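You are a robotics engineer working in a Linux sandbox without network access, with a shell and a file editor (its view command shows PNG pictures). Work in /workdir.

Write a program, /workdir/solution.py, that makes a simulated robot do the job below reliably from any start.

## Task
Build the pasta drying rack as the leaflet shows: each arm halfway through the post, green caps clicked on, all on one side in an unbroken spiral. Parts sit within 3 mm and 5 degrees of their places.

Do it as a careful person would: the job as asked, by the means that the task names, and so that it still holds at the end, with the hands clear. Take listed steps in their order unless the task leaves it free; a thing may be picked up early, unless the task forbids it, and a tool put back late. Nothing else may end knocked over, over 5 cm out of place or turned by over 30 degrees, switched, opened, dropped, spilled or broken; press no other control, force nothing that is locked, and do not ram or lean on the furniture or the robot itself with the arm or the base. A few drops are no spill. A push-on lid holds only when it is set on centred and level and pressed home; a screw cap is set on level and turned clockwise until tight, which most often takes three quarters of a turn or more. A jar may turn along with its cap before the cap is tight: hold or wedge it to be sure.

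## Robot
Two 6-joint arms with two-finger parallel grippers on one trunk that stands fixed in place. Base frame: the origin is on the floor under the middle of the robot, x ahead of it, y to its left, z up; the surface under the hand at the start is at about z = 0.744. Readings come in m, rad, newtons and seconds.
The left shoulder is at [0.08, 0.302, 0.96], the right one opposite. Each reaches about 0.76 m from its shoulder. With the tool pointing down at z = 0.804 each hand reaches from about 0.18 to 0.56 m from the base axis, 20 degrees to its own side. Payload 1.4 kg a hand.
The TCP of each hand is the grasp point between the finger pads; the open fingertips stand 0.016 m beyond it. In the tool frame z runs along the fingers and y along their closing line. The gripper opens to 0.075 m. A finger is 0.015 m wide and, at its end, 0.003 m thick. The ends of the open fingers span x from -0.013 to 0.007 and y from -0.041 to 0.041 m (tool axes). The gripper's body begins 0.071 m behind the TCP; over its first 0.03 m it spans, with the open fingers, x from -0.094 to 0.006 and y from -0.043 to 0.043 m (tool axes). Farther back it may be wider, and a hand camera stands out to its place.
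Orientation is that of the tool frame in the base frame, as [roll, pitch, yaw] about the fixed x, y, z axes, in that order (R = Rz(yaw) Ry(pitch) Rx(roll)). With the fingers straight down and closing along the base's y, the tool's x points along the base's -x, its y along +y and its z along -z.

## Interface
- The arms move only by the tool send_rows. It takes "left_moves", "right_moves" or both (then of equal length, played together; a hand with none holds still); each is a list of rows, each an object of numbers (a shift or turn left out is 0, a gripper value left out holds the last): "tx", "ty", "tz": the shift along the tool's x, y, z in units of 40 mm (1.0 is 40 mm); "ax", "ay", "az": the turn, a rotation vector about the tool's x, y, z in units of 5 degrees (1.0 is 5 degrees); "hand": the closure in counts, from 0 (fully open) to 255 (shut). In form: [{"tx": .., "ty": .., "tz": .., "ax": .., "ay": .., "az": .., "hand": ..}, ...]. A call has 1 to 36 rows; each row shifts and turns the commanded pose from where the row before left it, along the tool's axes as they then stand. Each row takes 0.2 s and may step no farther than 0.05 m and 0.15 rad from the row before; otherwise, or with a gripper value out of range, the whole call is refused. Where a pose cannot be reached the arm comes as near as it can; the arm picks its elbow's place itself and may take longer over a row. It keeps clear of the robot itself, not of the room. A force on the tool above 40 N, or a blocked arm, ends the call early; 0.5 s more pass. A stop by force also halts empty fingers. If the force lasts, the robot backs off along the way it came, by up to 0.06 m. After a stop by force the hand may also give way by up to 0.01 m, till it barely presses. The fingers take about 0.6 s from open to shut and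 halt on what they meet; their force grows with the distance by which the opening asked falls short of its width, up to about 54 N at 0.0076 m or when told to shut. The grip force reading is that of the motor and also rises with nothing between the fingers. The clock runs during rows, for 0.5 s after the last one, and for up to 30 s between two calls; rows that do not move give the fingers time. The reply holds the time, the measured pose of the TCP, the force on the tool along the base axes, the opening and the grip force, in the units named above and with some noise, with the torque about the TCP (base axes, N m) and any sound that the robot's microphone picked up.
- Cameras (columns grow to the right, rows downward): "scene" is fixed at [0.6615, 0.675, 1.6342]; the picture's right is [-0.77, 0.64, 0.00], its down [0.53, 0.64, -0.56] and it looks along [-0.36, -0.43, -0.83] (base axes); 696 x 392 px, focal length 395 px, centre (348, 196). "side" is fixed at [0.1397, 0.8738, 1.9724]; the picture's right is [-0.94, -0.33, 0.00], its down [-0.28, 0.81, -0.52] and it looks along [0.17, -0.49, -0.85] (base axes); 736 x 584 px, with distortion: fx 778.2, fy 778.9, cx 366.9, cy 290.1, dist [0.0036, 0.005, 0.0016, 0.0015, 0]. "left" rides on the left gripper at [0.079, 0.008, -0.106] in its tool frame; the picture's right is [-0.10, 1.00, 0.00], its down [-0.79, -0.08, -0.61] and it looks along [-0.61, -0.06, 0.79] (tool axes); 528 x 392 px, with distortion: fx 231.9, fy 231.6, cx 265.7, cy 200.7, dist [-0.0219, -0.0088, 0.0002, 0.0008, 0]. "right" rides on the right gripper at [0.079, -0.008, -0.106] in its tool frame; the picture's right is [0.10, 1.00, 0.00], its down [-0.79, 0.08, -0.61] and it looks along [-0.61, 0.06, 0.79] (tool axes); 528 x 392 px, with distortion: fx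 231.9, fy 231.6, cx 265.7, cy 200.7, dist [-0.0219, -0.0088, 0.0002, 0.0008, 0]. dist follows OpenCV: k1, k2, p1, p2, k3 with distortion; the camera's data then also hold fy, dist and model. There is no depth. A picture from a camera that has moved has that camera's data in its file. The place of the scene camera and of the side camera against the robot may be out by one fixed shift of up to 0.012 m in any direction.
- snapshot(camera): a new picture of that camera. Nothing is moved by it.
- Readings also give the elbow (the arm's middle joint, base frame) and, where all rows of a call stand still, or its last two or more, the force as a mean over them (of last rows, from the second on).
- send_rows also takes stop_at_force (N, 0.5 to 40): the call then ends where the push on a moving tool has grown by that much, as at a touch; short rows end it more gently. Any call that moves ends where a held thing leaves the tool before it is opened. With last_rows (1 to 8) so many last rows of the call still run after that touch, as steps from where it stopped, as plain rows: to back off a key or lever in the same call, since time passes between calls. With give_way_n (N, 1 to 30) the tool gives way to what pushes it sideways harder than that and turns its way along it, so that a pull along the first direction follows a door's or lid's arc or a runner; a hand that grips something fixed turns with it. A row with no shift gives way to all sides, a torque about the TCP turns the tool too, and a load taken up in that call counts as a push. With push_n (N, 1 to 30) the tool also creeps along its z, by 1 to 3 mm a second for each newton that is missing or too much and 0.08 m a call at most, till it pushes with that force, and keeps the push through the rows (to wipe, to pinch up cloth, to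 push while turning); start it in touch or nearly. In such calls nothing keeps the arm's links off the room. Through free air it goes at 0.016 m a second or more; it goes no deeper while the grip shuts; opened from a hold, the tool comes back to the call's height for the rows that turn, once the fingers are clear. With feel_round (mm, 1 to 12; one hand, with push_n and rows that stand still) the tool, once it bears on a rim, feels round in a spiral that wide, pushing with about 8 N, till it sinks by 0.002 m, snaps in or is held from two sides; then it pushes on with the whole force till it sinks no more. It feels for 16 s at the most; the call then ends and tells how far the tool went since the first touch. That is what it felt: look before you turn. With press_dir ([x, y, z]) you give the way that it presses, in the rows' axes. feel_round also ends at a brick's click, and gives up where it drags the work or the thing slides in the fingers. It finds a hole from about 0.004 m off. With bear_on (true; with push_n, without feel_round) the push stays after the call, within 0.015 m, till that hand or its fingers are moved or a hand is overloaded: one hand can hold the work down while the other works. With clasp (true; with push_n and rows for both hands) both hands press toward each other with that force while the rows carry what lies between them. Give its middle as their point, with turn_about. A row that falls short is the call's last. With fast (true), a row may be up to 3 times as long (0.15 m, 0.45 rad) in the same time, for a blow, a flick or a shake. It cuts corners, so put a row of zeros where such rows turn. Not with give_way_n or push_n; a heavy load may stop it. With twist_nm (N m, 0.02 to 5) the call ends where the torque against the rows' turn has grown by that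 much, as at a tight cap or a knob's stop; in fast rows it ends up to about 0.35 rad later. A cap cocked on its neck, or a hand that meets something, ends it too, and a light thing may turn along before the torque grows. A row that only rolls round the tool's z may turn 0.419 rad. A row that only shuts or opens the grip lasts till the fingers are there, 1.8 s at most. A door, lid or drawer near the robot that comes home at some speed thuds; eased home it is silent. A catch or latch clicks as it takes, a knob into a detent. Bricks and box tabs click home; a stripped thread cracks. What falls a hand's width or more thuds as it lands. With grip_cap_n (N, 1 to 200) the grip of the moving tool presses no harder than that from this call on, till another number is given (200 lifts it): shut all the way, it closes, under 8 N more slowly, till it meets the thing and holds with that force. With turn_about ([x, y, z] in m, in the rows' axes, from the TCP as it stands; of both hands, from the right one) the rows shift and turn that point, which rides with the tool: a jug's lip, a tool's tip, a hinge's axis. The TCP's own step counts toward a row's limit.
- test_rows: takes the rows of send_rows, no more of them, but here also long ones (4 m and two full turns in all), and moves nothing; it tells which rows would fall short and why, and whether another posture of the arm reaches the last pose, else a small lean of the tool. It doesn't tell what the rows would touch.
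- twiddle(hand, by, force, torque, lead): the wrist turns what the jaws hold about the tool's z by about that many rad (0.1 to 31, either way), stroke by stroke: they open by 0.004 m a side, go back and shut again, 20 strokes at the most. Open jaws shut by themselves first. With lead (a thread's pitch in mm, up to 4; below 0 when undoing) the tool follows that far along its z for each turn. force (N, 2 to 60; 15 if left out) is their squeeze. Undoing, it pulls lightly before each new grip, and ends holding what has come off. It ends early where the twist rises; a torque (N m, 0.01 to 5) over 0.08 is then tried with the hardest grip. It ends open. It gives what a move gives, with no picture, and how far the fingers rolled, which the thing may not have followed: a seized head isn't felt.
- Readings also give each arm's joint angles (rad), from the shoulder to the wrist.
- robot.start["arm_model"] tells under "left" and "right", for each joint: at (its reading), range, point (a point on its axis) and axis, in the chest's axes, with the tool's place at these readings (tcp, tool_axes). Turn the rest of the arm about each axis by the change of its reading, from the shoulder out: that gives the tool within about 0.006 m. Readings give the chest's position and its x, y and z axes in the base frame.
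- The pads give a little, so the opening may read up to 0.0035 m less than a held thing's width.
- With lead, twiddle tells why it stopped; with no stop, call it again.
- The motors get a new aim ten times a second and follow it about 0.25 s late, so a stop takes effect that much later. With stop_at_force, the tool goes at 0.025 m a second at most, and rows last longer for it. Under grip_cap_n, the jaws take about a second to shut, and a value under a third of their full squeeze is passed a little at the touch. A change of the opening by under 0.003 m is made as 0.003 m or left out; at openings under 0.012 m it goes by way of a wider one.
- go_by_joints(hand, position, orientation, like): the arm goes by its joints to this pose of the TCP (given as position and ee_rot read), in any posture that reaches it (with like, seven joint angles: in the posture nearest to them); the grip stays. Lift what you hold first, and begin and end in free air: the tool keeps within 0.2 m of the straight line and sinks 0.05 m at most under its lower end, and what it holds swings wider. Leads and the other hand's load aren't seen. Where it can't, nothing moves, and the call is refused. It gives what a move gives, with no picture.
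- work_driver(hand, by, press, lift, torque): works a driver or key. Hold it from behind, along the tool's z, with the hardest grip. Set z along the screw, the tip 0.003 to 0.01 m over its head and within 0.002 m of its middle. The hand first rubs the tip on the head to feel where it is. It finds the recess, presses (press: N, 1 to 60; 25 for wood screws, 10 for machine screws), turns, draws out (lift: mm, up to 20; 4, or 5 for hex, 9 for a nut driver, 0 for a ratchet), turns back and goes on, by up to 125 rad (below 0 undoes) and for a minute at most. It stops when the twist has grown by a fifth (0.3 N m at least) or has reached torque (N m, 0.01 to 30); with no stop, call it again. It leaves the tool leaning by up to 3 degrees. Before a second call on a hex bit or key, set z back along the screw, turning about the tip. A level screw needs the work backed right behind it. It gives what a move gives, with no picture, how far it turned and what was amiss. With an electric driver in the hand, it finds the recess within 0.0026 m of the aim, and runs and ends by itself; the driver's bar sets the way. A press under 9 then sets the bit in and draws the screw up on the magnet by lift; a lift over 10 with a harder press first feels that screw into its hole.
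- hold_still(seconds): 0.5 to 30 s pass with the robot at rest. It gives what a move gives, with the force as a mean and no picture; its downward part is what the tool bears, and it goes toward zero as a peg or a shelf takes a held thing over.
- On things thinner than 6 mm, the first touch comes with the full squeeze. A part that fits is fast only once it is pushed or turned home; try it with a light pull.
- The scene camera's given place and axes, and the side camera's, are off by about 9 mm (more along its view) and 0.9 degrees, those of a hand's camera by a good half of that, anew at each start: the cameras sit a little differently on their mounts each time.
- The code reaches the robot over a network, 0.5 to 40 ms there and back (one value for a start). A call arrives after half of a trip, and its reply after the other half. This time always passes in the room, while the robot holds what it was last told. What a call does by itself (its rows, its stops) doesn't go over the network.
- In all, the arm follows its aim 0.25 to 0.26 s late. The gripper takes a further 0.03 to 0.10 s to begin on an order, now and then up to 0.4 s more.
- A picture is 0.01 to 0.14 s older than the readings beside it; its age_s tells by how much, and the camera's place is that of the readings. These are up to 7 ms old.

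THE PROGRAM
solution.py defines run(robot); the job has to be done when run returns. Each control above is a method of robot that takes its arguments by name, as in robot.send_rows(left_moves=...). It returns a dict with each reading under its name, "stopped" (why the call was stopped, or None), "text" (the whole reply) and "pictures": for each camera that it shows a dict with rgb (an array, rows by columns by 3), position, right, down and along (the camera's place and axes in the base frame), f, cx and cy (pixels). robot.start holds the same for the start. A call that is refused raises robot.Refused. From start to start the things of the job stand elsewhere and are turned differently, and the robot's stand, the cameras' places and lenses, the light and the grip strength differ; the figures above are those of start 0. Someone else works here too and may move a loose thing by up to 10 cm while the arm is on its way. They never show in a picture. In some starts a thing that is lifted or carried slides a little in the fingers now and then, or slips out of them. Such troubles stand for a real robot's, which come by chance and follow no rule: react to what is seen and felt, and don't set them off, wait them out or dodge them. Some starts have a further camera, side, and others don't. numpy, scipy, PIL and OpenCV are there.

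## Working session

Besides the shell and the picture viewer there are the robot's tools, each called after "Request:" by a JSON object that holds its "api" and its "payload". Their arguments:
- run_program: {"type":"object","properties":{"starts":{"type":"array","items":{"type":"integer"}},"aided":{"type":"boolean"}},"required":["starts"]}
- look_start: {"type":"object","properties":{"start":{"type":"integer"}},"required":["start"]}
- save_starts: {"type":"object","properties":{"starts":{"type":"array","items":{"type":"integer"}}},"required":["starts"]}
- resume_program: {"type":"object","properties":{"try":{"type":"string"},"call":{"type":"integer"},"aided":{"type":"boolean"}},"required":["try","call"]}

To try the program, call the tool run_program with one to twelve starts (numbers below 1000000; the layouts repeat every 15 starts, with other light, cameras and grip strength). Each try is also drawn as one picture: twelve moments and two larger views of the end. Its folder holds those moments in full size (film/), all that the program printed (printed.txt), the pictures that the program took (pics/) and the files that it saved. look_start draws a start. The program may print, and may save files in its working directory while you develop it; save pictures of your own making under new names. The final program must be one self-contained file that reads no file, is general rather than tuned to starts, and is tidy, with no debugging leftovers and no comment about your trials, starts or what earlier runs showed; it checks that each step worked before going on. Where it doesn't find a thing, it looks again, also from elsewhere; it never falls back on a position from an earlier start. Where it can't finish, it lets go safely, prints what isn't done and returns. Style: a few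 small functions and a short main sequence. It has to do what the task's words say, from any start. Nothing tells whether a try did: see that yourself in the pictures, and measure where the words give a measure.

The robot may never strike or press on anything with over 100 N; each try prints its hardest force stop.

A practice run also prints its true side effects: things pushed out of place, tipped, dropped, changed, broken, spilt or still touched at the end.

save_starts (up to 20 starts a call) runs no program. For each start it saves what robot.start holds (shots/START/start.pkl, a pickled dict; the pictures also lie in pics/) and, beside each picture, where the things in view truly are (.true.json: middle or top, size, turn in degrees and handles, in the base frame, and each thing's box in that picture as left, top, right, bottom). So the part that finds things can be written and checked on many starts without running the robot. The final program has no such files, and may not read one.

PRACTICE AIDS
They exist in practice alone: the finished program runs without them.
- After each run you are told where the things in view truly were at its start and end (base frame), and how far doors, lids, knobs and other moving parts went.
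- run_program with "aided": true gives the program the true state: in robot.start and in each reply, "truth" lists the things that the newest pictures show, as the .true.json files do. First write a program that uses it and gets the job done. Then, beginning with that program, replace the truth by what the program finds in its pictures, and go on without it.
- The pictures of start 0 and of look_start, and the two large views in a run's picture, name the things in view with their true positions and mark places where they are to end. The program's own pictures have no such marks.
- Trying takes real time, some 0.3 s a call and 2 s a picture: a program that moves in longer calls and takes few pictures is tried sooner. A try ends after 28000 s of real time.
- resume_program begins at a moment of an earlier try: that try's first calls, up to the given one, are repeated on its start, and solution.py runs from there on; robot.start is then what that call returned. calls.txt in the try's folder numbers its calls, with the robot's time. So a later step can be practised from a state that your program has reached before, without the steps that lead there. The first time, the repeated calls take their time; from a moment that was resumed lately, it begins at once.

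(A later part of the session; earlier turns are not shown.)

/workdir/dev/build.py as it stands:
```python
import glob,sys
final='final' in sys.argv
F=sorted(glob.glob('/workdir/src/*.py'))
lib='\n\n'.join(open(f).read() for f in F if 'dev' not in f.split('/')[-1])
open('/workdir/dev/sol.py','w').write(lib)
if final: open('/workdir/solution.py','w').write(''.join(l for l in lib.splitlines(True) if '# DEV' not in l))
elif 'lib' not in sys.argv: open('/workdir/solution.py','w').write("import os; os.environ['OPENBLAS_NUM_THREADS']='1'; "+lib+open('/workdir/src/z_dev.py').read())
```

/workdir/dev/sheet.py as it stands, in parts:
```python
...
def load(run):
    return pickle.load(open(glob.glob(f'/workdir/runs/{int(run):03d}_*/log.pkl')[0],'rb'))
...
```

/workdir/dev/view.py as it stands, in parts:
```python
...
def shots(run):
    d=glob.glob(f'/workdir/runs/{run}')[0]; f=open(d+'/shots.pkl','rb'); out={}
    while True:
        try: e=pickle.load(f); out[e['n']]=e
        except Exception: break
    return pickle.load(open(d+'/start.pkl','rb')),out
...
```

View /workdir/tmp/a.png

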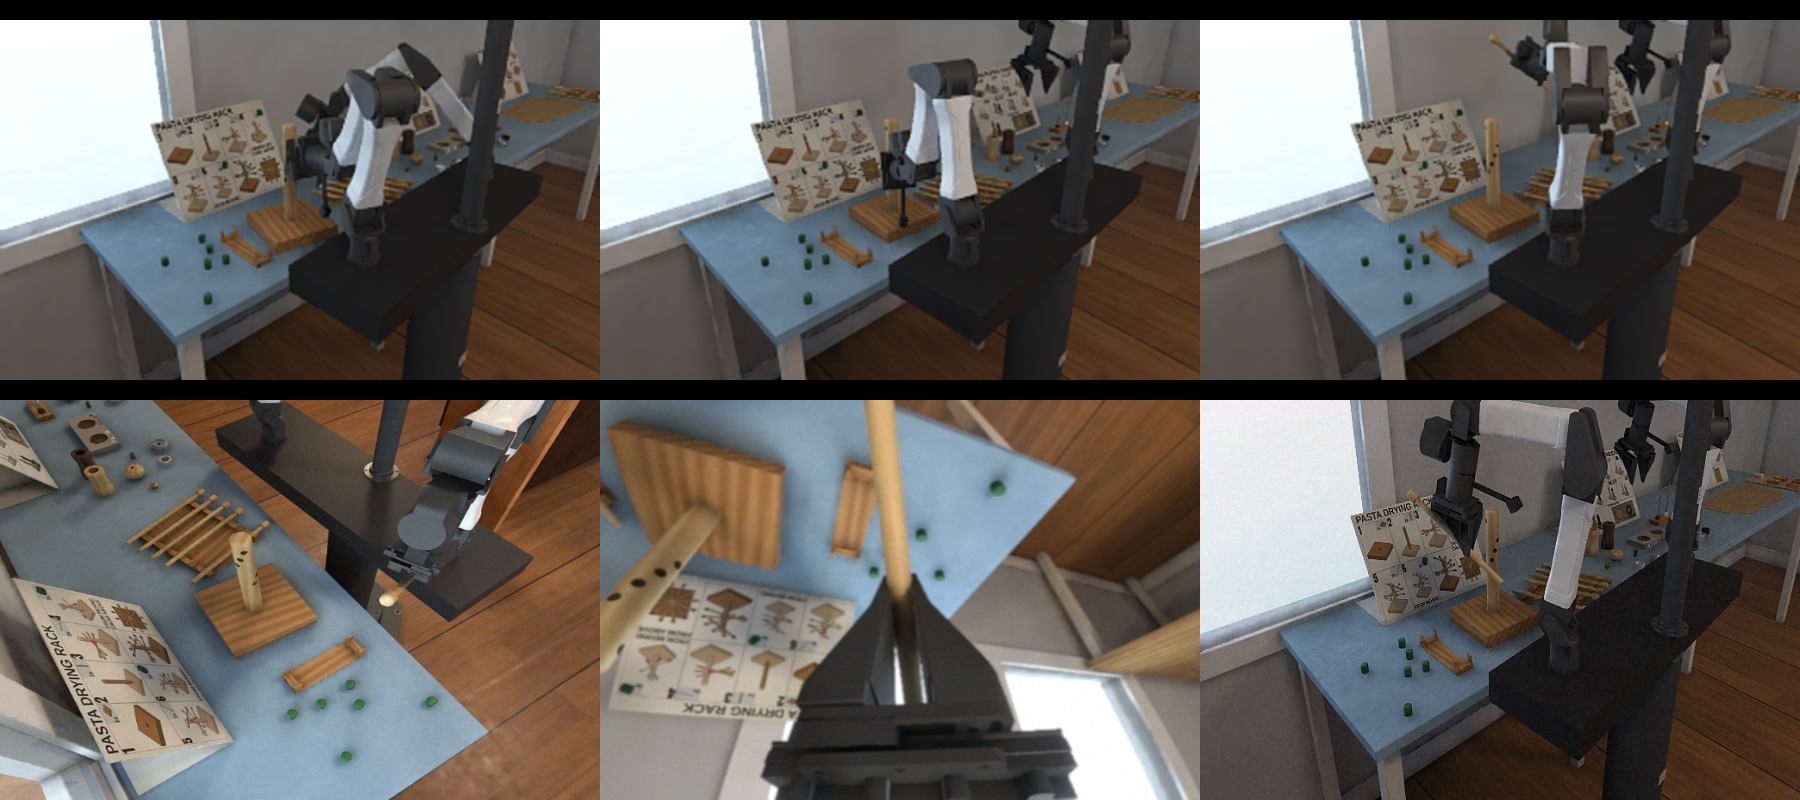

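```bash
cd /workdir && cp tmp/final_045.py solution.py && cat src/h_survey.py && sed -n 1,76p runs/047_start105000/out.txt | cut -c1-170
```

```text
# ---------------------------------------------------------------- the survey

AS_LAID_OUT = {"arm rest": functools.partial(level_guesses, all_round(pose(), 2)),
               "base": functools.partial(level_guesses, all_round(pose(BASE_THICK * MM * Z), 4)),
               "post": functools.partial(level_guesses, lying(POST, 33, 90)),
               **dict.fromkeys(CAPS, functools.partial(cap_guesses, [STANDING]))}
CAP_STANCES = [STANDING, STANDING @ pose(turn=np.pi * X), *all_round(ON_ITS_SIDE, 18)]
SIDE = {LEFT: 1, RIGHT: -1}
PARKING = [(20, 0.23, 1.06, 76), (25, 0.33, 1.1, 50), (25, 0.37, 1.1, 60)]
LOOKOUTS = [(0, 0.27, 1.08, 72), (-25, 0.4, 1.1, 60), (10, 0.42, 1.08, 62), (-40, 0.3, 1.04, 80),
            (30, 0.28, 1.04, 80), (-10, 0.48, 1.02, 66)]


def lookout(hand, outward, reach, height, pitch):
    """A tool pose high over the table, turned outward from straight ahead."""
    yaw = SIDE[hand] * outward * DEG
    at = FOOT[hand][:3, 3] * (X + Y) + [reach * np.cos(yaw), reach * np.sin(yaw), height]
    return tool_pose(at, yaw, pitch * DEG)


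def park(rig, *hands):
    """Takes hands out of the way, to the first place that has room for them and what they hold."""
    for hand in hands:
        space, places = rig.space(hand), [lookout(hand, *place) for place in PARKING + LOOKOUTS]
        rig.travel(hand, next((T for T in places if space.merit(T) > 0.003), places[0]))


def missing(world, names):
    return [name for name in names if world[name][0, 3] < -1]


def need(world, names):
    if missing(world, names):
        raise Setback("not found: " + ", ".join(missing(world, names)))


def at_hand(world, names):
    """Those of some like parts whose places are known; there has to be one."""
    known = [name for name in names if not missing(world, [name])]
    need(world, known or names)
    return known


def loose_things(rig):
    """The things that are neither held nor built in, each with a function that guesses where it may have got to."""
    anyhow = {**AS_LAID_OUT,
              **dict.fromkeys(["post", *ARMS], functools.partial(rod_guesses, rig.terrain, rig.taken_from)),
              **dict.fromkeys(CAPS, functools.partial(cap_guesses, [STANDING, *all_round(ON_ITS_SIDE, 5)]))}
    return {name: guesses for name, guesses in anyhow.items()
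            if rig.world.frames[name].parent in ("table", "arm rest") and rig.world.parts(name)}


def review(rig, picture, shares, name, guesses):
    """Forgets a thing that is plainly not where it was, and seeks a better place for one that shows only poorly."""
    world, parts = rig.world, rig.world.parts(name)
    share = np.median([shares.get(part, 1) + 0.1 * marks_shown(world, picture, part) for part in parts])
    if share > 0.92 or missing(world, [name]):
        return
    steep, visible = unit(world[picture.camera][:3, 3] - world[name][:3, 3])[2] > 0.6, in_view(world, picture, parts[0])
    if share < 0.4 and steep and visible > 0.7:
        LOG('   forget', name)  # DEV
        world.put(name, "table", NOWHERE)
    elif name in rig.doubtful.difference(CAPS):
        second = world.copy()
        found = find(second, picture, name, guesses, max(share + 0.05, 0.78, 1.45 - visible), rig.taken_from.get(name))
        if found and not agree(world[parts[-1]], second[parts[-1]], 0.1):
            LOG('   flip', name, share, 1)  # DEV
            world.become(second)


def review_slide(world, picture, rod):
    """Takes in that a rod has slid in its hole or the fingers, if it shows better and no less of it shows that way."""
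    before = slid_to_fit(world, picture, rod, 0)[0]
    share, slid = slid_to_fit(world, picture, rod, 40)
    as_much = share * in_view(slid, picture, rod) > 0.9 * before * in_view(world, picture, rod)
    if as_much and share > max(before + 0.1, 0.7):
        LOG('   slid', rod, share, offset(world[rod], slid[rod])[2] / MM)  # DEV
        world.become(slid)


def agree(A, B, length):
    """Whether two poses have the same z axis, so far to either side."""
    return all(norm(apply(A - B, end * length * Z)) < 0.015 for end in (-1, 1))


def study(rig, picture, wanted):
    """Sets a picture's camera by the things already known, then looks in it for the missing ones."""
    world = rig.world
    shares = fit(world, picture, world.parts())
    camera_set = max(shares.values(), default=0) >= 0.5
    for name in filter(world.parts, wanted if camera_set else ()):
        review(rig, picture, shares, name, wanted[name])
    for cap, double in itertools.combinations(CAPS, 2):
        if double in wanted and agree(world[cap], world[double], 0):
            world.put(double, "table", NOWHERE)
    for name in missing(world, wanted):
        if name not in world.on("arm rest") + missing(world, CAPS)[1:]:
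            rig.doubtful.add(name)
            needed = 0.75 if name in ARMS else 0.7
            camera_set |= find(world, picture, name, wanted[name], needed, rig.taken_from.get(name))
    if "post" in rig.taken_from and missing(world, ["post"]):
        find_post_in_socket(world, picture)
    if shares.get("post", 0) >= 0.5 and not rig.threaded and world.frames["post"].parent not in HANDS:
        roll_post_to_its_holes(world, picture)
    if camera_set:
        for arm in rig.threaded.values():
            if rig.doubtful.intersection(world.parts(arm)):
                review_slide(world, picture, arm)
        rig.terrain.add(world, picture)


def survey(rig, wanted, least_views=0):
    """Looks from more and more places until the wanted things are found."""
    park(rig, *HANDS)
    for camera in sorted(rig.casts, key=lambda camera: (camera in HANDS, camera)):
        study(rig, rig.picture(camera), wanted)
    for count, (place, hand) in enumerate(itertools.product(LOOKOUTS, HANDS)):
        if count >= least_views and not missing(rig.world, wanted):
            return
        if rig.space(hand).merit(lookout(hand, *place)) > 0.01:
            rig.travel(hand, lookout(hand, *place))
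            study(rig, rig.picture(hand), wanted)


def close_views(rig, name, points, distances):
    """Pictures of a thing from two sides and from above, taken by the nearer hand as far as it can."""
    views = []
    for hand in sorted(HANDS, key=lambda hand: norm(rig.world[name][:3, 3] - FOOT[hand][:3, 3])):
        with contextlib.suppress(NoWay):
            for pitches in [(40, 55), (40, 55), (70, 85)][len(views):]:
                views.append(rig.look_from(hand, name, points, distances, pitches, views))
                yield rig.picture(hand)
        park(rig, hand)


def examine_cap(rig, cap):
    """Finds out whether a cap stands, as is likely unless it has fallen, or is upside down or lies, and which way."""
    world, doubt, scores = rig.world, spread((6, 6, 1.5), 7 * Z), np.zeros(len(CAP_STANCES))
    spot = pose(world.frames[cap].local[:3, 3] - CAP_HALF * MM * Z)
    for picture in close_views(rig, cap, [0 * Z], (0.16, 0.19, 0.24, 0.3)):
        fit(world, picture, [name for name in world.parts() if name not in rig.doubtful])
        scores += [try_guess(world.copy(), picture, cap, spot, stance, doubt) - 0.4 for stance in CAP_STANCES]
        scores[0] += 0.03 if cap in rig.fallen else 0.13
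        LOG('   stance', cap, scores.argmax(), np.int32(scores * 100))  # DEV
    world.put(cap, "table", spot @ CAP_STANCES[scores.argmax()] if scores.max() >= 0 else NOWHERE)
    world.loosen(cap, doubt / 2, about=pose(world[cap][:3, 3]))


def examine_rod(rig, name):
    """Finds out just how a rod lies, and forgets it if it does not show from close by."""
    world, middle, score = rig.world, rig.world.frames[name].shape.centre, 0
    for picture in close_views(rig, name, [middle - 0.12 * Z, middle + 0.12 * Z], (0.24, 0.3)):
        world.loosen(name, spread(3, 1))
        study(rig, picture, {name: loose_things(rig)[name]})
        score += fit(world.copy(), picture, [name]).get(name, 0) - 0.65
        LOG('   rod', name, round(score, 2))  # DEV
    if score < 0:
        rig.lose(name)


def still_threaded(rig, arm):
    """Whether the pictures that show the post also show an arm in it; while that is in doubt, closer ones are taken."""
    world, score, closer = rig.world, 0, close_views(rig, arm, [-0.12 * Z, 0.12 * Z], (0.24, 0.3))
    for picture in itertools.chain(map(rig.picture, rig.casts), closer):
        if fit(world, picture, world.parts()).get("post", 0) >= 0.5 and in_view(world, picture, arm) > 0.5:
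            score += slid_to_fit(world, picture, arm, 40)[0] - 0.5
            LOG('   threaded', arm, round(score, 2))  # DEV
        if score > 0.55:
            break
    return score >= 0


def look_again(rig, least_views=0):
    """Finds whatever has fallen or been moved, and looks closely at how it lies."""
    world = rig.world
    world.unsettle(set(world.parts("table")) - set(missing(world, world.parts())), 2)
    rig.doubtful.add("base")
    survey(rig, loose_things(rig), least_views)
    for k, arm in list(rig.threaded.items()):
        if arm in rig.doubtful and not world.on(arm) and not still_threaded(rig, arm):
            world.frames[rig.threaded.pop(k)].seat = None
            rig.lose(arm)
            survey(rig, loose_things(rig))
    for name in sorted(rig.doubtful):
        if name != "base" and name in world.on("table") and not missing(world, [name]):
            park(rig, *HANDS)
            (examine_cap if name in CAPS else examine_rod)(rig, name)
        rig.doubtful.remove(name)
    need(world, ["base", "post"])
    if "post" in world.on("base") and not rig.threaded:
        stand_post(world, seated_quarter(world))
STEP 0 look_around [] call 0 t 0 real 0
    #1 t1 go_b l n0 [ 186.9  525.4 1018.9] F [0.1, 0.0, 0.3] w 0.0749
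    #2 t3 send l n7 [ 276.1  378.3 1059.4] F [2.0, 2.3, 2.0] w 0.0749
    #3 t4 go_b r n0 [271.9 -22.3 976.1] F [0.6, 0.8, -0.5] w 0.0749
    #4 t7 send r n12 [ 276.3 -379.  1060. ] F [1.9, -0.2, 2.5] w 0.0749
   see#6 scene  | 
   find cap 0 [0.3 0.5] 1.0
   find cap 0 [0.5 0.5] 1.02
   find cap 1 [0.3 0.5] 1.0
   find cap 1 [0.4 0.5] 1.05
   find cap 2 [0.3 0.5] 1.0
   find cap 2 [0.4 0.4] 1.03
   find cap 3 [0.3 0.5] 1.0
   find cap 3 [0.5 0.4] 1.03
   find cap 4 [0.3 0.5] 1.0
   see#7 side   | 
   find arm rest [0.4 0.2] 0.31
   find arm rest [0.4 0.2] 0.32
   find arm rest [0.4 0.2] 0.31
   find arm rest [0.4 0.2] 0.31
   find base [0.4 0.2] 1.0
   find base [0.4 0.2] 1.0
   find base [0.4 0.2] 1.0
   find base [0.4 0.2] 1.0
   find base [0.4 0.3] 0.45
   find base [0.4 0.3] 0.51
   find base [0.4 0.3] 0.45
   find base [0.4 0.3] 0.45
   find post [0.4 0.3] 0.76
   find post [0.4 0.3] 1.04
   find post [0.5 0.3] 0.76
   find post [0.5 0.3] 1.05
   find cap 5 [0.6 0.3] 1.09
   see#8 left  lf-1:98 lf1:95 | 
   see#8 left  b:100 p:93 | b[8,-2,-2]y-17t0 p[9,0,-2]y-95t90
   holes 0 1.08 1.08 -0.55
   see#9 right rf-1:78 rf1:98 | 
   see#9 right  | 
   find arm rest [ 0.4 -0.2] 0.66
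   find arm rest [ 0.4 -0.2] 0.54
   find arm rest [ 0.4 -0.2] 0.66
   find arm rest [ 0.4 -0.2] 0.59
    #10 t16 send l n6 [ 327.6  299.3 1076.6] F [1.3, -0.2, 1.4] w 0.0749
   see#12 left  b:100 p:98 | b[9,-2,-2]y-17t0 p[10,0,-2]y-95t90
   holes 5 1.05 0.9 -0.57
    #13 t19 send r n5 [ 331.1 -299.7 1079.7] F [-3.6, -1.1, -4.3] w 0.0749
   see#15 right b:100 | b[10,1,-2]y-17t0
   find arm rest [ 0.4 -0.2] 0.67
   find arm rest [ 0.4 -0.2] 0.67
   find arm rest [ 0.5 -0.2] 0.65
   find arm rest [ 0.5 -0.2] 0.7
    #16 t23 send l n7 [ 418.8  132.5 1097.2] F [-5.4, 3.3, -6.0] w 0.0749
   see#18 left  b:100 | b[10,1,-2]y-17t0
   find arm rest [ 0.4 -0.2] 0.77
   find arm rest [ 0.4 -0.2] 0.72
   find arm rest [ 0.5 -0.2] 0.77
   find arm rest [ 0.5 -0.2] 0.73
    #19 t28 send r n7 [ 425.6 -130.6 1098.3] F [-4.4, -1.8, -4.3] w 0.0749
   see#21 right b:100 p:80 | b[8,2,-1]y-17t0 p[8,3,-1]y-95t90
   find post [0.5 0.3] 0.65
   find post [0.5 0.3] 0.72
   find post [0.5 0.3] 0.54
   find post [0.5 0.3] 0.7
   holes 0 1.2 1.2 -0.6
    #22 t32 send l n8 [ 473.2  372.  1076.2] F [-2.5, -0.5, -1.6] w 0.0749
   see#24 left  b:100 p:92 | b[8,2,0]y-17t0 p[7,4,0]y-95t90
   find post [0.7 0.2] 0.27
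   find post [0.7 0.2] 0.4
   find post [0.7 0.3] 0.4
   find post [0.7 0.3] 0.43
   holes 0 0.0 0.0 -0.18
    #25 t36 send r n8 [ 469.4 -371.8 1076.3] F [-3.8, 1.4, -3.4] w 0.0749
   see#27 right  | 
    #28 t39 send r n7 [ 270.5 -379.7 1062.2] F [2.1, 0.9, 0.9] w 0.0749
spot [440. 125.] 13 215
STEP 1 gather_caps [] call 28 t 39 real 40
```

```bash
cd /workdir && sed -n 1,180p src/e_find.py
```

```text
# ---------------------------------------------------------------- finding things on the table

CELL = 0.005
GRID = np.dstack(np.meshgrid(np.arange(0, 1, CELL), np.arange(-0.8, 0.85, CELL), indexing="ij"))
NOWHERE = pose([-50, 0, 0])


def distance_to(mask):
    return cv2.distanceTransform(np.uint8(~mask), cv2.DIST_L2, 5) * CELL


def grown(mask, metres):
    return distance_to(mask) <= metres


def cells(points):
    index = np.rint((points[..., :2] - GRID[0, 0]) / CELL).astype(int)
    return tuple(np.clip(index, 0, np.array(GRID.shape[:2]) - 1).T)


def footprint(bodies, corner=GRID[0, 0], size=GRID.shape[:2]):
    """The cells that these bodies cover, seen from above."""
    mask = np.zeros(size, np.uint8)
    for shape, T in bodies:
        for solid in shape.solids:
            points = (apply(T, solid.corners)[:, :2] - corner)[:, ::-1] / CELL
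            cv2.fillConvexPoly(mask, cv2.convexHull(np.int32(np.rint(points * 8))), 1, shift=3)
    return mask > 0


def hull(mask):
    image = np.uint8(mask)
    return cv2.fillConvexPoly(image, cv2.convexHull(cv2.findNonZero(image)), 1) > 0 if mask.any() else mask


def from_above(world, picture, image, height):
    """A map of a picture laid onto the cells at some height over the table, and the cells that show no known thing."""
    points = np.dstack([GRID, np.full(GRID.shape[:2], world["table"][2, 3] + height)]).reshape(-1, 3)
    eye, pixels = world[picture.camera][:3, 3], picture.project(apply(inv(world[picture.camera]), points))
    seen = picture.holds(pixels) & (unit(eye - points)[:, 2] > 0.5)
    seen[seen] = ~world.hidden(eye, points[seen]) & ~world.hidden(eye, 2 * points[seen] - eye, (POST, ARM, CAP))
    seen = seen.reshape(GRID.shape[:2])
    return (sample(image, pixels.reshape(GRID.shape)).T * seen.T).T, seen


def peaks(scores, turns):
    """The two best places, from a map of scores for each turn."""
    turn, score, spots = np.argmax(scores, axis=0), np.max(scores, axis=0), []
    while score.max() > 0 and len(spots) < 2:
        cell = np.unravel_index(score.argmax(), score.shape)
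        spots.append(pose([*GRID[cell], 0], turns[turn[cell]] * Z))
        score[norm(GRID - GRID[cell], axis=2) < 0.04] = 0
    return spots


def mean_under(values, mask):
    return cv2.filter2D(values, -1, mask / mask.sum(), borderType=cv2.BORDER_CONSTANT)


def likely_spots(materials, seen, bodies, turns):
    """The places where the footprint of these bodies shows in its material, with bare table round it."""
    materials = materials * grown(hull(~grown(materials[..., BLUE] < 0.7, 0.011)), 0.03)[..., None]
    half = int(max(norm(apply(T, shape.points)[:, :2], axis=1).max() for shape, T in bodies) / CELL) + 9
    scores = []
    for turn in turns:
        inner = footprint([(shape, pose(turn=turn * Z) @ T) for shape, T in bodies], -half * CELL, (2 * half + 1,) * 2)
        filled = mean_under(materials[..., bodies[-1][0].material] + np.float32(0.3) * ~seen, inner)
        bare = mean_under(materials[..., BLUE] + np.float32(0.4) * ~seen, grown(inner, 0.036) & ~grown(inner, 0.016))
        scores.append((filled + 0.6 * bare) * (filled > 0.6) * (bare > 0.3))
    return peaks(scores, turns)


# A guess at where a thing is consists of a spot on the table, the thing's stance there and the doubt about the spot.
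HALF_TURN, LYING = np.arange(0, 180, 4) * DEG, pose(turn=np.pi / 2 * Y)
STANDING, ON_ITS_SIDE = pose(CAP_HALF * MM * Z), pose(CAP_RADIUS * MM * Z) @ LYING


def all_round(stance, count):
    return [pose(turn=2 * np.pi * i / count * Z) @ stance for i in range(count)]


def lying(shape, height, roll):
    return all_round(pose(height * MM * Z) @ LYING @ pose(-shape.centre, roll * DEG * Z), 2)


def spot_under(T, point):
    """The spot on the table under a point of a lying rod that has this pose."""
    return pose(apply(T, point) * (X + Y), heading(T[:3, 2]) * Z)


def level_guesses(stances, world, picture, name):
    """Guesses at a large thing that rests level in one of these stances, with bare table round it."""
    bodies = [(shape, stances[0] @ inv(world[name]) @ T) for shape, T in world.bodies(name).values()]
    low = [(shape, T) for shape, T in bodies if apply(T, shape.centre)[2] < 0.06]
    view = from_above(world, picture, picture.material, np.mean([apply(T, shape.centre)[2] for shape, T in low]))
    return itertools.product(likely_spots(*view, low, HALF_TURN), stances, [spread((12, 12, 0), 4 * Z)])


def cap_guesses(stances, world, picture, name):
    """Guesses at a cap in one of these stances, on the table or on the base."""
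    floor = BASE_THICK * MM * footprint([(BASE, world["base"])])
    materials, seen = from_above(world, picture, picture.material, floor + CAP_HALF * MM)
    materials[..., BLUE] += materials[..., WOOD] * grown(footprint(world.bodies("table").values()), 0.02)
    spots = likely_spots(materials, seen, [(world.frames[name].shape, STANDING)], [0])
    return [(raised(spot, floor[cells(spot[:3, 3])]), stance, spread((12, 12, 0), 20 * Z * (stance is not STANDING)))
            for spot in spots for stance in stances]


def rod_guesses(terrain, former_poses, world, picture, name):
    """Guesses at a rod that may lie across other things: where it was, and streaks paler than the wood beside them."""
    shape, paleness = world.frames[name].shape, picture.light[..., 1] * picture.material[..., WOOD]
    radius, rolls = (POST_RADIUS, (0, 90)) if name == "post" else (ARM_RADIUS, (0,))
    index, doubt = (GRID - GRID[0, 0])[..., ::-1] / CELL, spread((20, 6, 7), (0, 3, 3))
    if name in former_poses:
        former = inv(world["table"]) @ former_poses[name]
        yield spot_under(former, shape.centre), inv(spot_under(former, shape.centre)) @ former, doubt / 2
    for height in radius + np.array([2, 20, 38]):
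        view, scores = from_above(world, picture, paleness, height * MM)[0], []
        for turn in HALF_TURN:
            across = np.array([np.cos(turn), -np.sin(turn)]) * (radius + 5) * MM / CELL
            streak = 1 - (np.maximum(sample(view, index + across), sample(view, index - across)) + 0.02) / (view + 0.02)
            line = footprint([(ARM, pose(turn=turn * Z) @ LYING)], -30 * CELL, (61, 61))
            scores.append(mean_under(streak.clip(0, 0.3), line) * (terrain.bare & (terrain.inland > 0.025)) - 0.04)
        stances = [stance for roll in rolls for stance in lying(shape, height, roll)]
        yield from itertools.product(peaks(scores, HALF_TURN), stances, [doubt])


def find(world, picture, name, guesses, needed, former=None):
    """Tries the guesses at a thing in a picture; the farther from any former pose, the better it has to show."""
    cleared, parts, best = world.copy(), world.parts(name), None
    cleared.put(name, "table", NOWHERE)
    for spot, stance, doubt in guesses(cleared, picture, name):
        trial = cleared.copy()
        share = try_guess(trial, picture, name, spot, stance, doubt)
        share -= 0 if former is None else 0.3 * norm(spot[:2, 3] - former[:2, 3])
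        LOG('   find', name, spot[:2, 3], round(share, 2))  # DEV
        if share > needed and not doubles_another(trial, picture, name):
            best, needed = (trial, spot, doubt), share
    if best is None:
        return False
    (trial, spot, doubt), settled = best, world.copy()
    settled.put(name, "table", trial.frames[name].local)
    settled.loosen(name, doubt * [8, 8, 1, 1, 1, 8], about=settled["table"] @ spot)
    as_seen = settled[picture.camera] @ inv(trial[picture.camera]) @ trial[name]
    settled.constrain(name, picture.camera, as_seen, spread(8, 4), as_seen)
    if max(fit(settled, picture, parts, breadths=(0.5, 0.2)).values(), default=0) <= 0.6:
        return False
    world.become(settled)
    return True


def doubles_another(world, picture, name):
    """Whether much of a thing lies on the lines of sight to others of its kind."""
    eye, shape, others = world[picture.camera][:3, 3], world.frames[name].shape, world.copy()
    others.put(name, None, NOWHERE)
    core = apply(world[name], np.linspace(*np.quantile(shape.points[:, 2], [0, 1]), 12)[1:-1, None] * Z)
    return np.mean(others.hidden(eye, 2 * core - eye, [shape])) > 0.45


def try_guess(world, picture, name, spot, stance, doubt):
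    """Puts a thing where a guess has it and fits it to a picture; tells how well it shows."""
    world.put(name, "table", spot @ stance)
    world.loosen(name, doubt, about=world["table"] @ spot)
    return shown(world, picture, world.parts(name), fit(world, picture, world.parts(name)))


def shown(world, picture, parts, shares):
    """How well some parts fit a picture, going by their shares, by how much of them is in view and by their marks."""
    return np.mean([shares.get(part, 0) * min(1, 1.25 * in_view(world, picture, part))
                    + 0.1 * marks_shown(world, picture, part) for part in parts])


def marks_shown(world, picture, name):
    """How clearly a part shows that it lies this way round, from -1 to 1."""
    if name in CAPS:
        return cap_end_shown(world, picture, name)
    if name == "post":
        return np.clip(1.5 * max(holes_shown(world, picture, roll) for roll in range(0, 180, 10)), -1, 1)
    return (thick_end(world, picture, name, -129) - thick_end(world, picture, name, 121)) / 2 if name in ARMS else 0
```

```bash
cd /workdir && python3 dev/build.py >/dev/null && cp tmp/final_045.py solution.py && python3 dev/sheet2.py 047_start105000 3 1.15 7 9 15 18 21 27; cat dev/sheet2.py; sed -n 180,237p src/e_find.py
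```

```text
"""sheet2.py RUN cols scale n n n..."""
import sys,glob,cv2,numpy as np,os
run,cols,sc=sys.argv[1],int(sys.argv[2]),float(sys.argv[3]); ims=[]
for n in sys.argv[4:]:
    f=glob.glob(f'/workdir/runs/{run}/pics/{int(n):03d}_*.png')[0]
    im=cv2.resize(cv2.imread(f),(int(528*sc),int(392*sc)),interpolation=cv2.INTER_AREA); cv2.putText(im,os.path.basename(f)[:-4],(3,14),0,.5,(0,255,255),1); ims.append(im)
while len(ims)%cols: ims.append(ims[0]*0)
cv2.imwrite('/workdir/tmp/a.png',np.vstack([np.hstack(ims[i:i+cols]) for i in range(0,len(ims),cols)]))


def cap_end_shown(world, picture, cap):
    """How clearly the end of a cap that faces the camera is dark, if it is the mouth, or even, if it is not."""
    to_camera = inv(world[picture.camera]) @ world[cap]
    facing, ring = -unit(to_camera[:3, 3]) @ to_camera[:3, 2], np.array([T[:3, 0] for T in all_round(pose(), 12)])
    end = np.sign(facing) * CAP_HALF * Z
    pixels = [picture.project(apply(to_camera, (end + radius * ring) * MM)) for radius in (2.5, 8)]
    middle, rim = np.median(sample(picture.light, np.array(pixels))[..., 1], axis=1)
    return facing * np.clip((middle / (rim + 1e-3) - 0.78) / 0.2, -1, 1)


def thick_end(world, picture, arm, along):
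    """How clearly an arm shows a head so far along it, from -1 to 1."""
    camera, centres = world[picture.camera], apply(world[arm], np.outer([along, 0.83 * along], MM * Z))
    sight = unit(camera[:3, 3] - centres[0])
    points = centres[:, None] + np.outer(np.arange(-14, 15) * MM, unit(np.cross(world[arm][:3, 2], sight)))
    pixels = picture.project(apply(inv(camera), points.reshape(-1, 3)))
    if not picture.holds(pixels).all() or world.hidden(camera[:3, 3], centres + 0.02 * sight).any():
        return 0
    end, shaft = sample(picture.material, pixels.reshape(2, -1, 2))[..., WOOD].sum(1)
    return np.clip((end - shaft) / 3.5 - 1, -1, 1) * (5 < shaft < 20)


def in_view(world, picture, name):
    """The share of a thing's outline that lies in the picture and is not covered by other things."""
    camera, others = world[picture.camera], world.copy()
    others.put(name, None, NOWHERE)
    points = apply(world[name], world.frames[name].shape.outline(apply(inv(world[name]), camera[:3, 3]))[::4, 0])
    return np.mean(picture.holds(picture.project(apply(inv(camera), points))) & ~others.hidden(camera[:3, 3], points))


class Terrain:
    """Where the table is bare, and how high unknown things may stand where it is not."""

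    def __init__(self):
        self.bare = np.zeros(GRID.shape[:2], bool)
        self.inland = self.height = np.zeros(GRID.shape[:2])

    def add(self, world, picture):
        blue = from_above(world, picture, picture.material, 0)[0][..., BLUE] > 0.5
        self.bare |= grown(~grown(~blue, 0.006), 0.006)
        self.bare |= grown(footprint(world.bodies("table").values()), 0.015)
        _, patches, stats, _ = cv2.connectedComponentsWithStats(np.uint8(self.bare))
        table = hull(patches == 1 + stats[1:, cv2.CC_STAT_AREA].argmax())
        self.inland = distance_to(~table)
        unknown = grown(distance_to(self.bare | ~np.maximum.accumulate(table, axis=0)) > 0.011, 0.009)
        height = leaning_back(unknown, table)
        self.height = np.maximum(*(cv2.dilate(height - less, cv2.getStructuringElement(cv2.MORPH_ELLIPSE, (size, size)))
                                   for less, size in ((0, 7), (0.035, 13))))


def leaning_back(unknown, table):
    """The heights of things on these cells, if they lean away from the table's near edge as the leaflet does."""
    distance = norm(GRID, axis=2)
    inward = unit(GRID[table & (distance < distance[table].min() + 0.03)].mean(0))
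    ahead = [unknown[cells(GRID - way * inward)].T for way in np.arange(0, 0.145, CELL)]
    return 1.9 * CELL * np.logical_and.accumulate(ahead).sum(0)Traceback (most recent call last):
  File "/workdir/dev/sheet2.py", line 5, in <module>
    f=glob.glob(f'/workdir/runs/{run}/pics/{int(n):03d}_*.png')[0]
      ~~~~~~~~~~~~~~~~~~~~~~~~~~~~~~~~~~~~~~~~~~~~~~~~~~~~~~~~~^^^
IndexError: list index out of range
```

View /workdir/tmp/a.png

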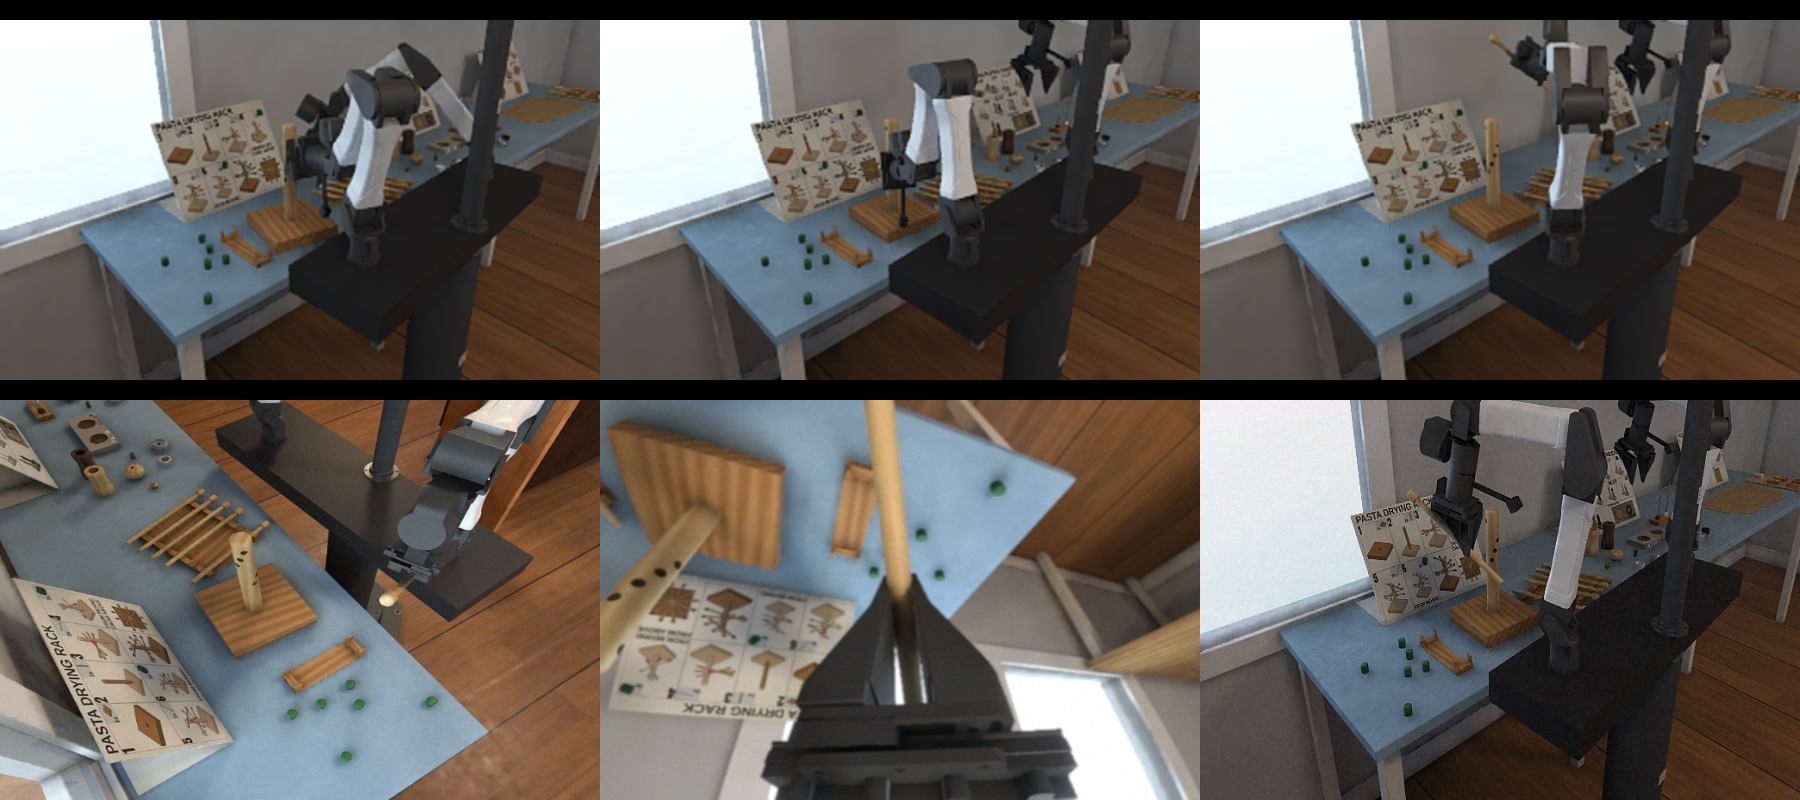

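```bash
cd /workdir && ls runs/047_start105000 | head -40 | tr '\n' ' '; ls runs/047_start105000/pics | head -30 | tr '\n' ' '; cat > dev/sheet3.py <<'E'
"""sheet3.py RUN cols scale n n n...   (from shots.pkl)"""
import sys,pickle,cv2,numpy as np
run,cols,sc=sys.argv[1],int(sys.argv[2]),float(sys.argv[3]); ims=[]; want=[int(a) for a in sys.argv[4:]]
f=open(f'/workdir/runs/{run}/shots.pkl','rb')
while True:
    try: s=pickle.load(f)
    except Exception: break
    if s['n'] in want:
        im=cv2.resize(s['pic']['rgb'][...,::-1],(int(528*sc),int(392*sc)),interpolation=cv2.INTER_AREA); cv2.putText(im,f"{s['n']} {s['cam']}",(3,14),0,.5,(0,255,255),1); ims.append(im)
    if s['n']>=max(want): break
while len(ims)%cols: ims.append(ims[0]*0)
cv2.imwrite('/workdir/tmp/a.png',np.vstack([np.hstack(ims[i:i+cols]) for i in range(0,len(ims),cols)]))
E
python3 dev/sheet3.py 047_start105000 3 1.1 7 9 15 18 21 27 && echo done; ls runs/*/shots.pkl | wc -l; ls shots | wc -l
```

```text
calls.pkl calls.txt ck_0_step0.pkl ck_1014_cap4_lined.pkl ck_1044_step17.pkl ck_107_step3.pkl ck_1138_end.pkl ck_128_step4.pkl ck_181_step5.pkl ck_181_step6.pkl ck_271_step7.pkl ck_28_step1.pkl ck_324_step8.pkl ck_349_cap2_lined.pkl ck_374_step9.pkl ck_401_cap1_lined.pkl ck_430_step10.pkl ck_501_cap0_lined.pkl ck_527_step11.pkl ck_52_step2.pkl ck_696_step12.pkl ck_749_step13.pkl ck_840_step14.pkl ck_867_cap5_lined.pkl ck_899_step15.pkl ck_927_cap3_lined.pkl ck_956_step16.pkl film film.png out.txt pics printed.txt shots.pkl solution.py start.pkl 000_left.json 000_left.png 000_right.json 000_right.png 000_scene.json 000_scene.png 000_side.json 000_side.png 007_scene.json 007_scene.png 008_side.json 008_side.png 009_left.json 009_left.png 010_right.json 010_right.png 014_left.json 014_left.png 018_right.json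 018_right.png 022_left.json 022_left.png 025_right.json 025_right.png 029_left.json 029_left.png 033_right.json 033_right.png 039_left.json 039_left.png done
1
95
```

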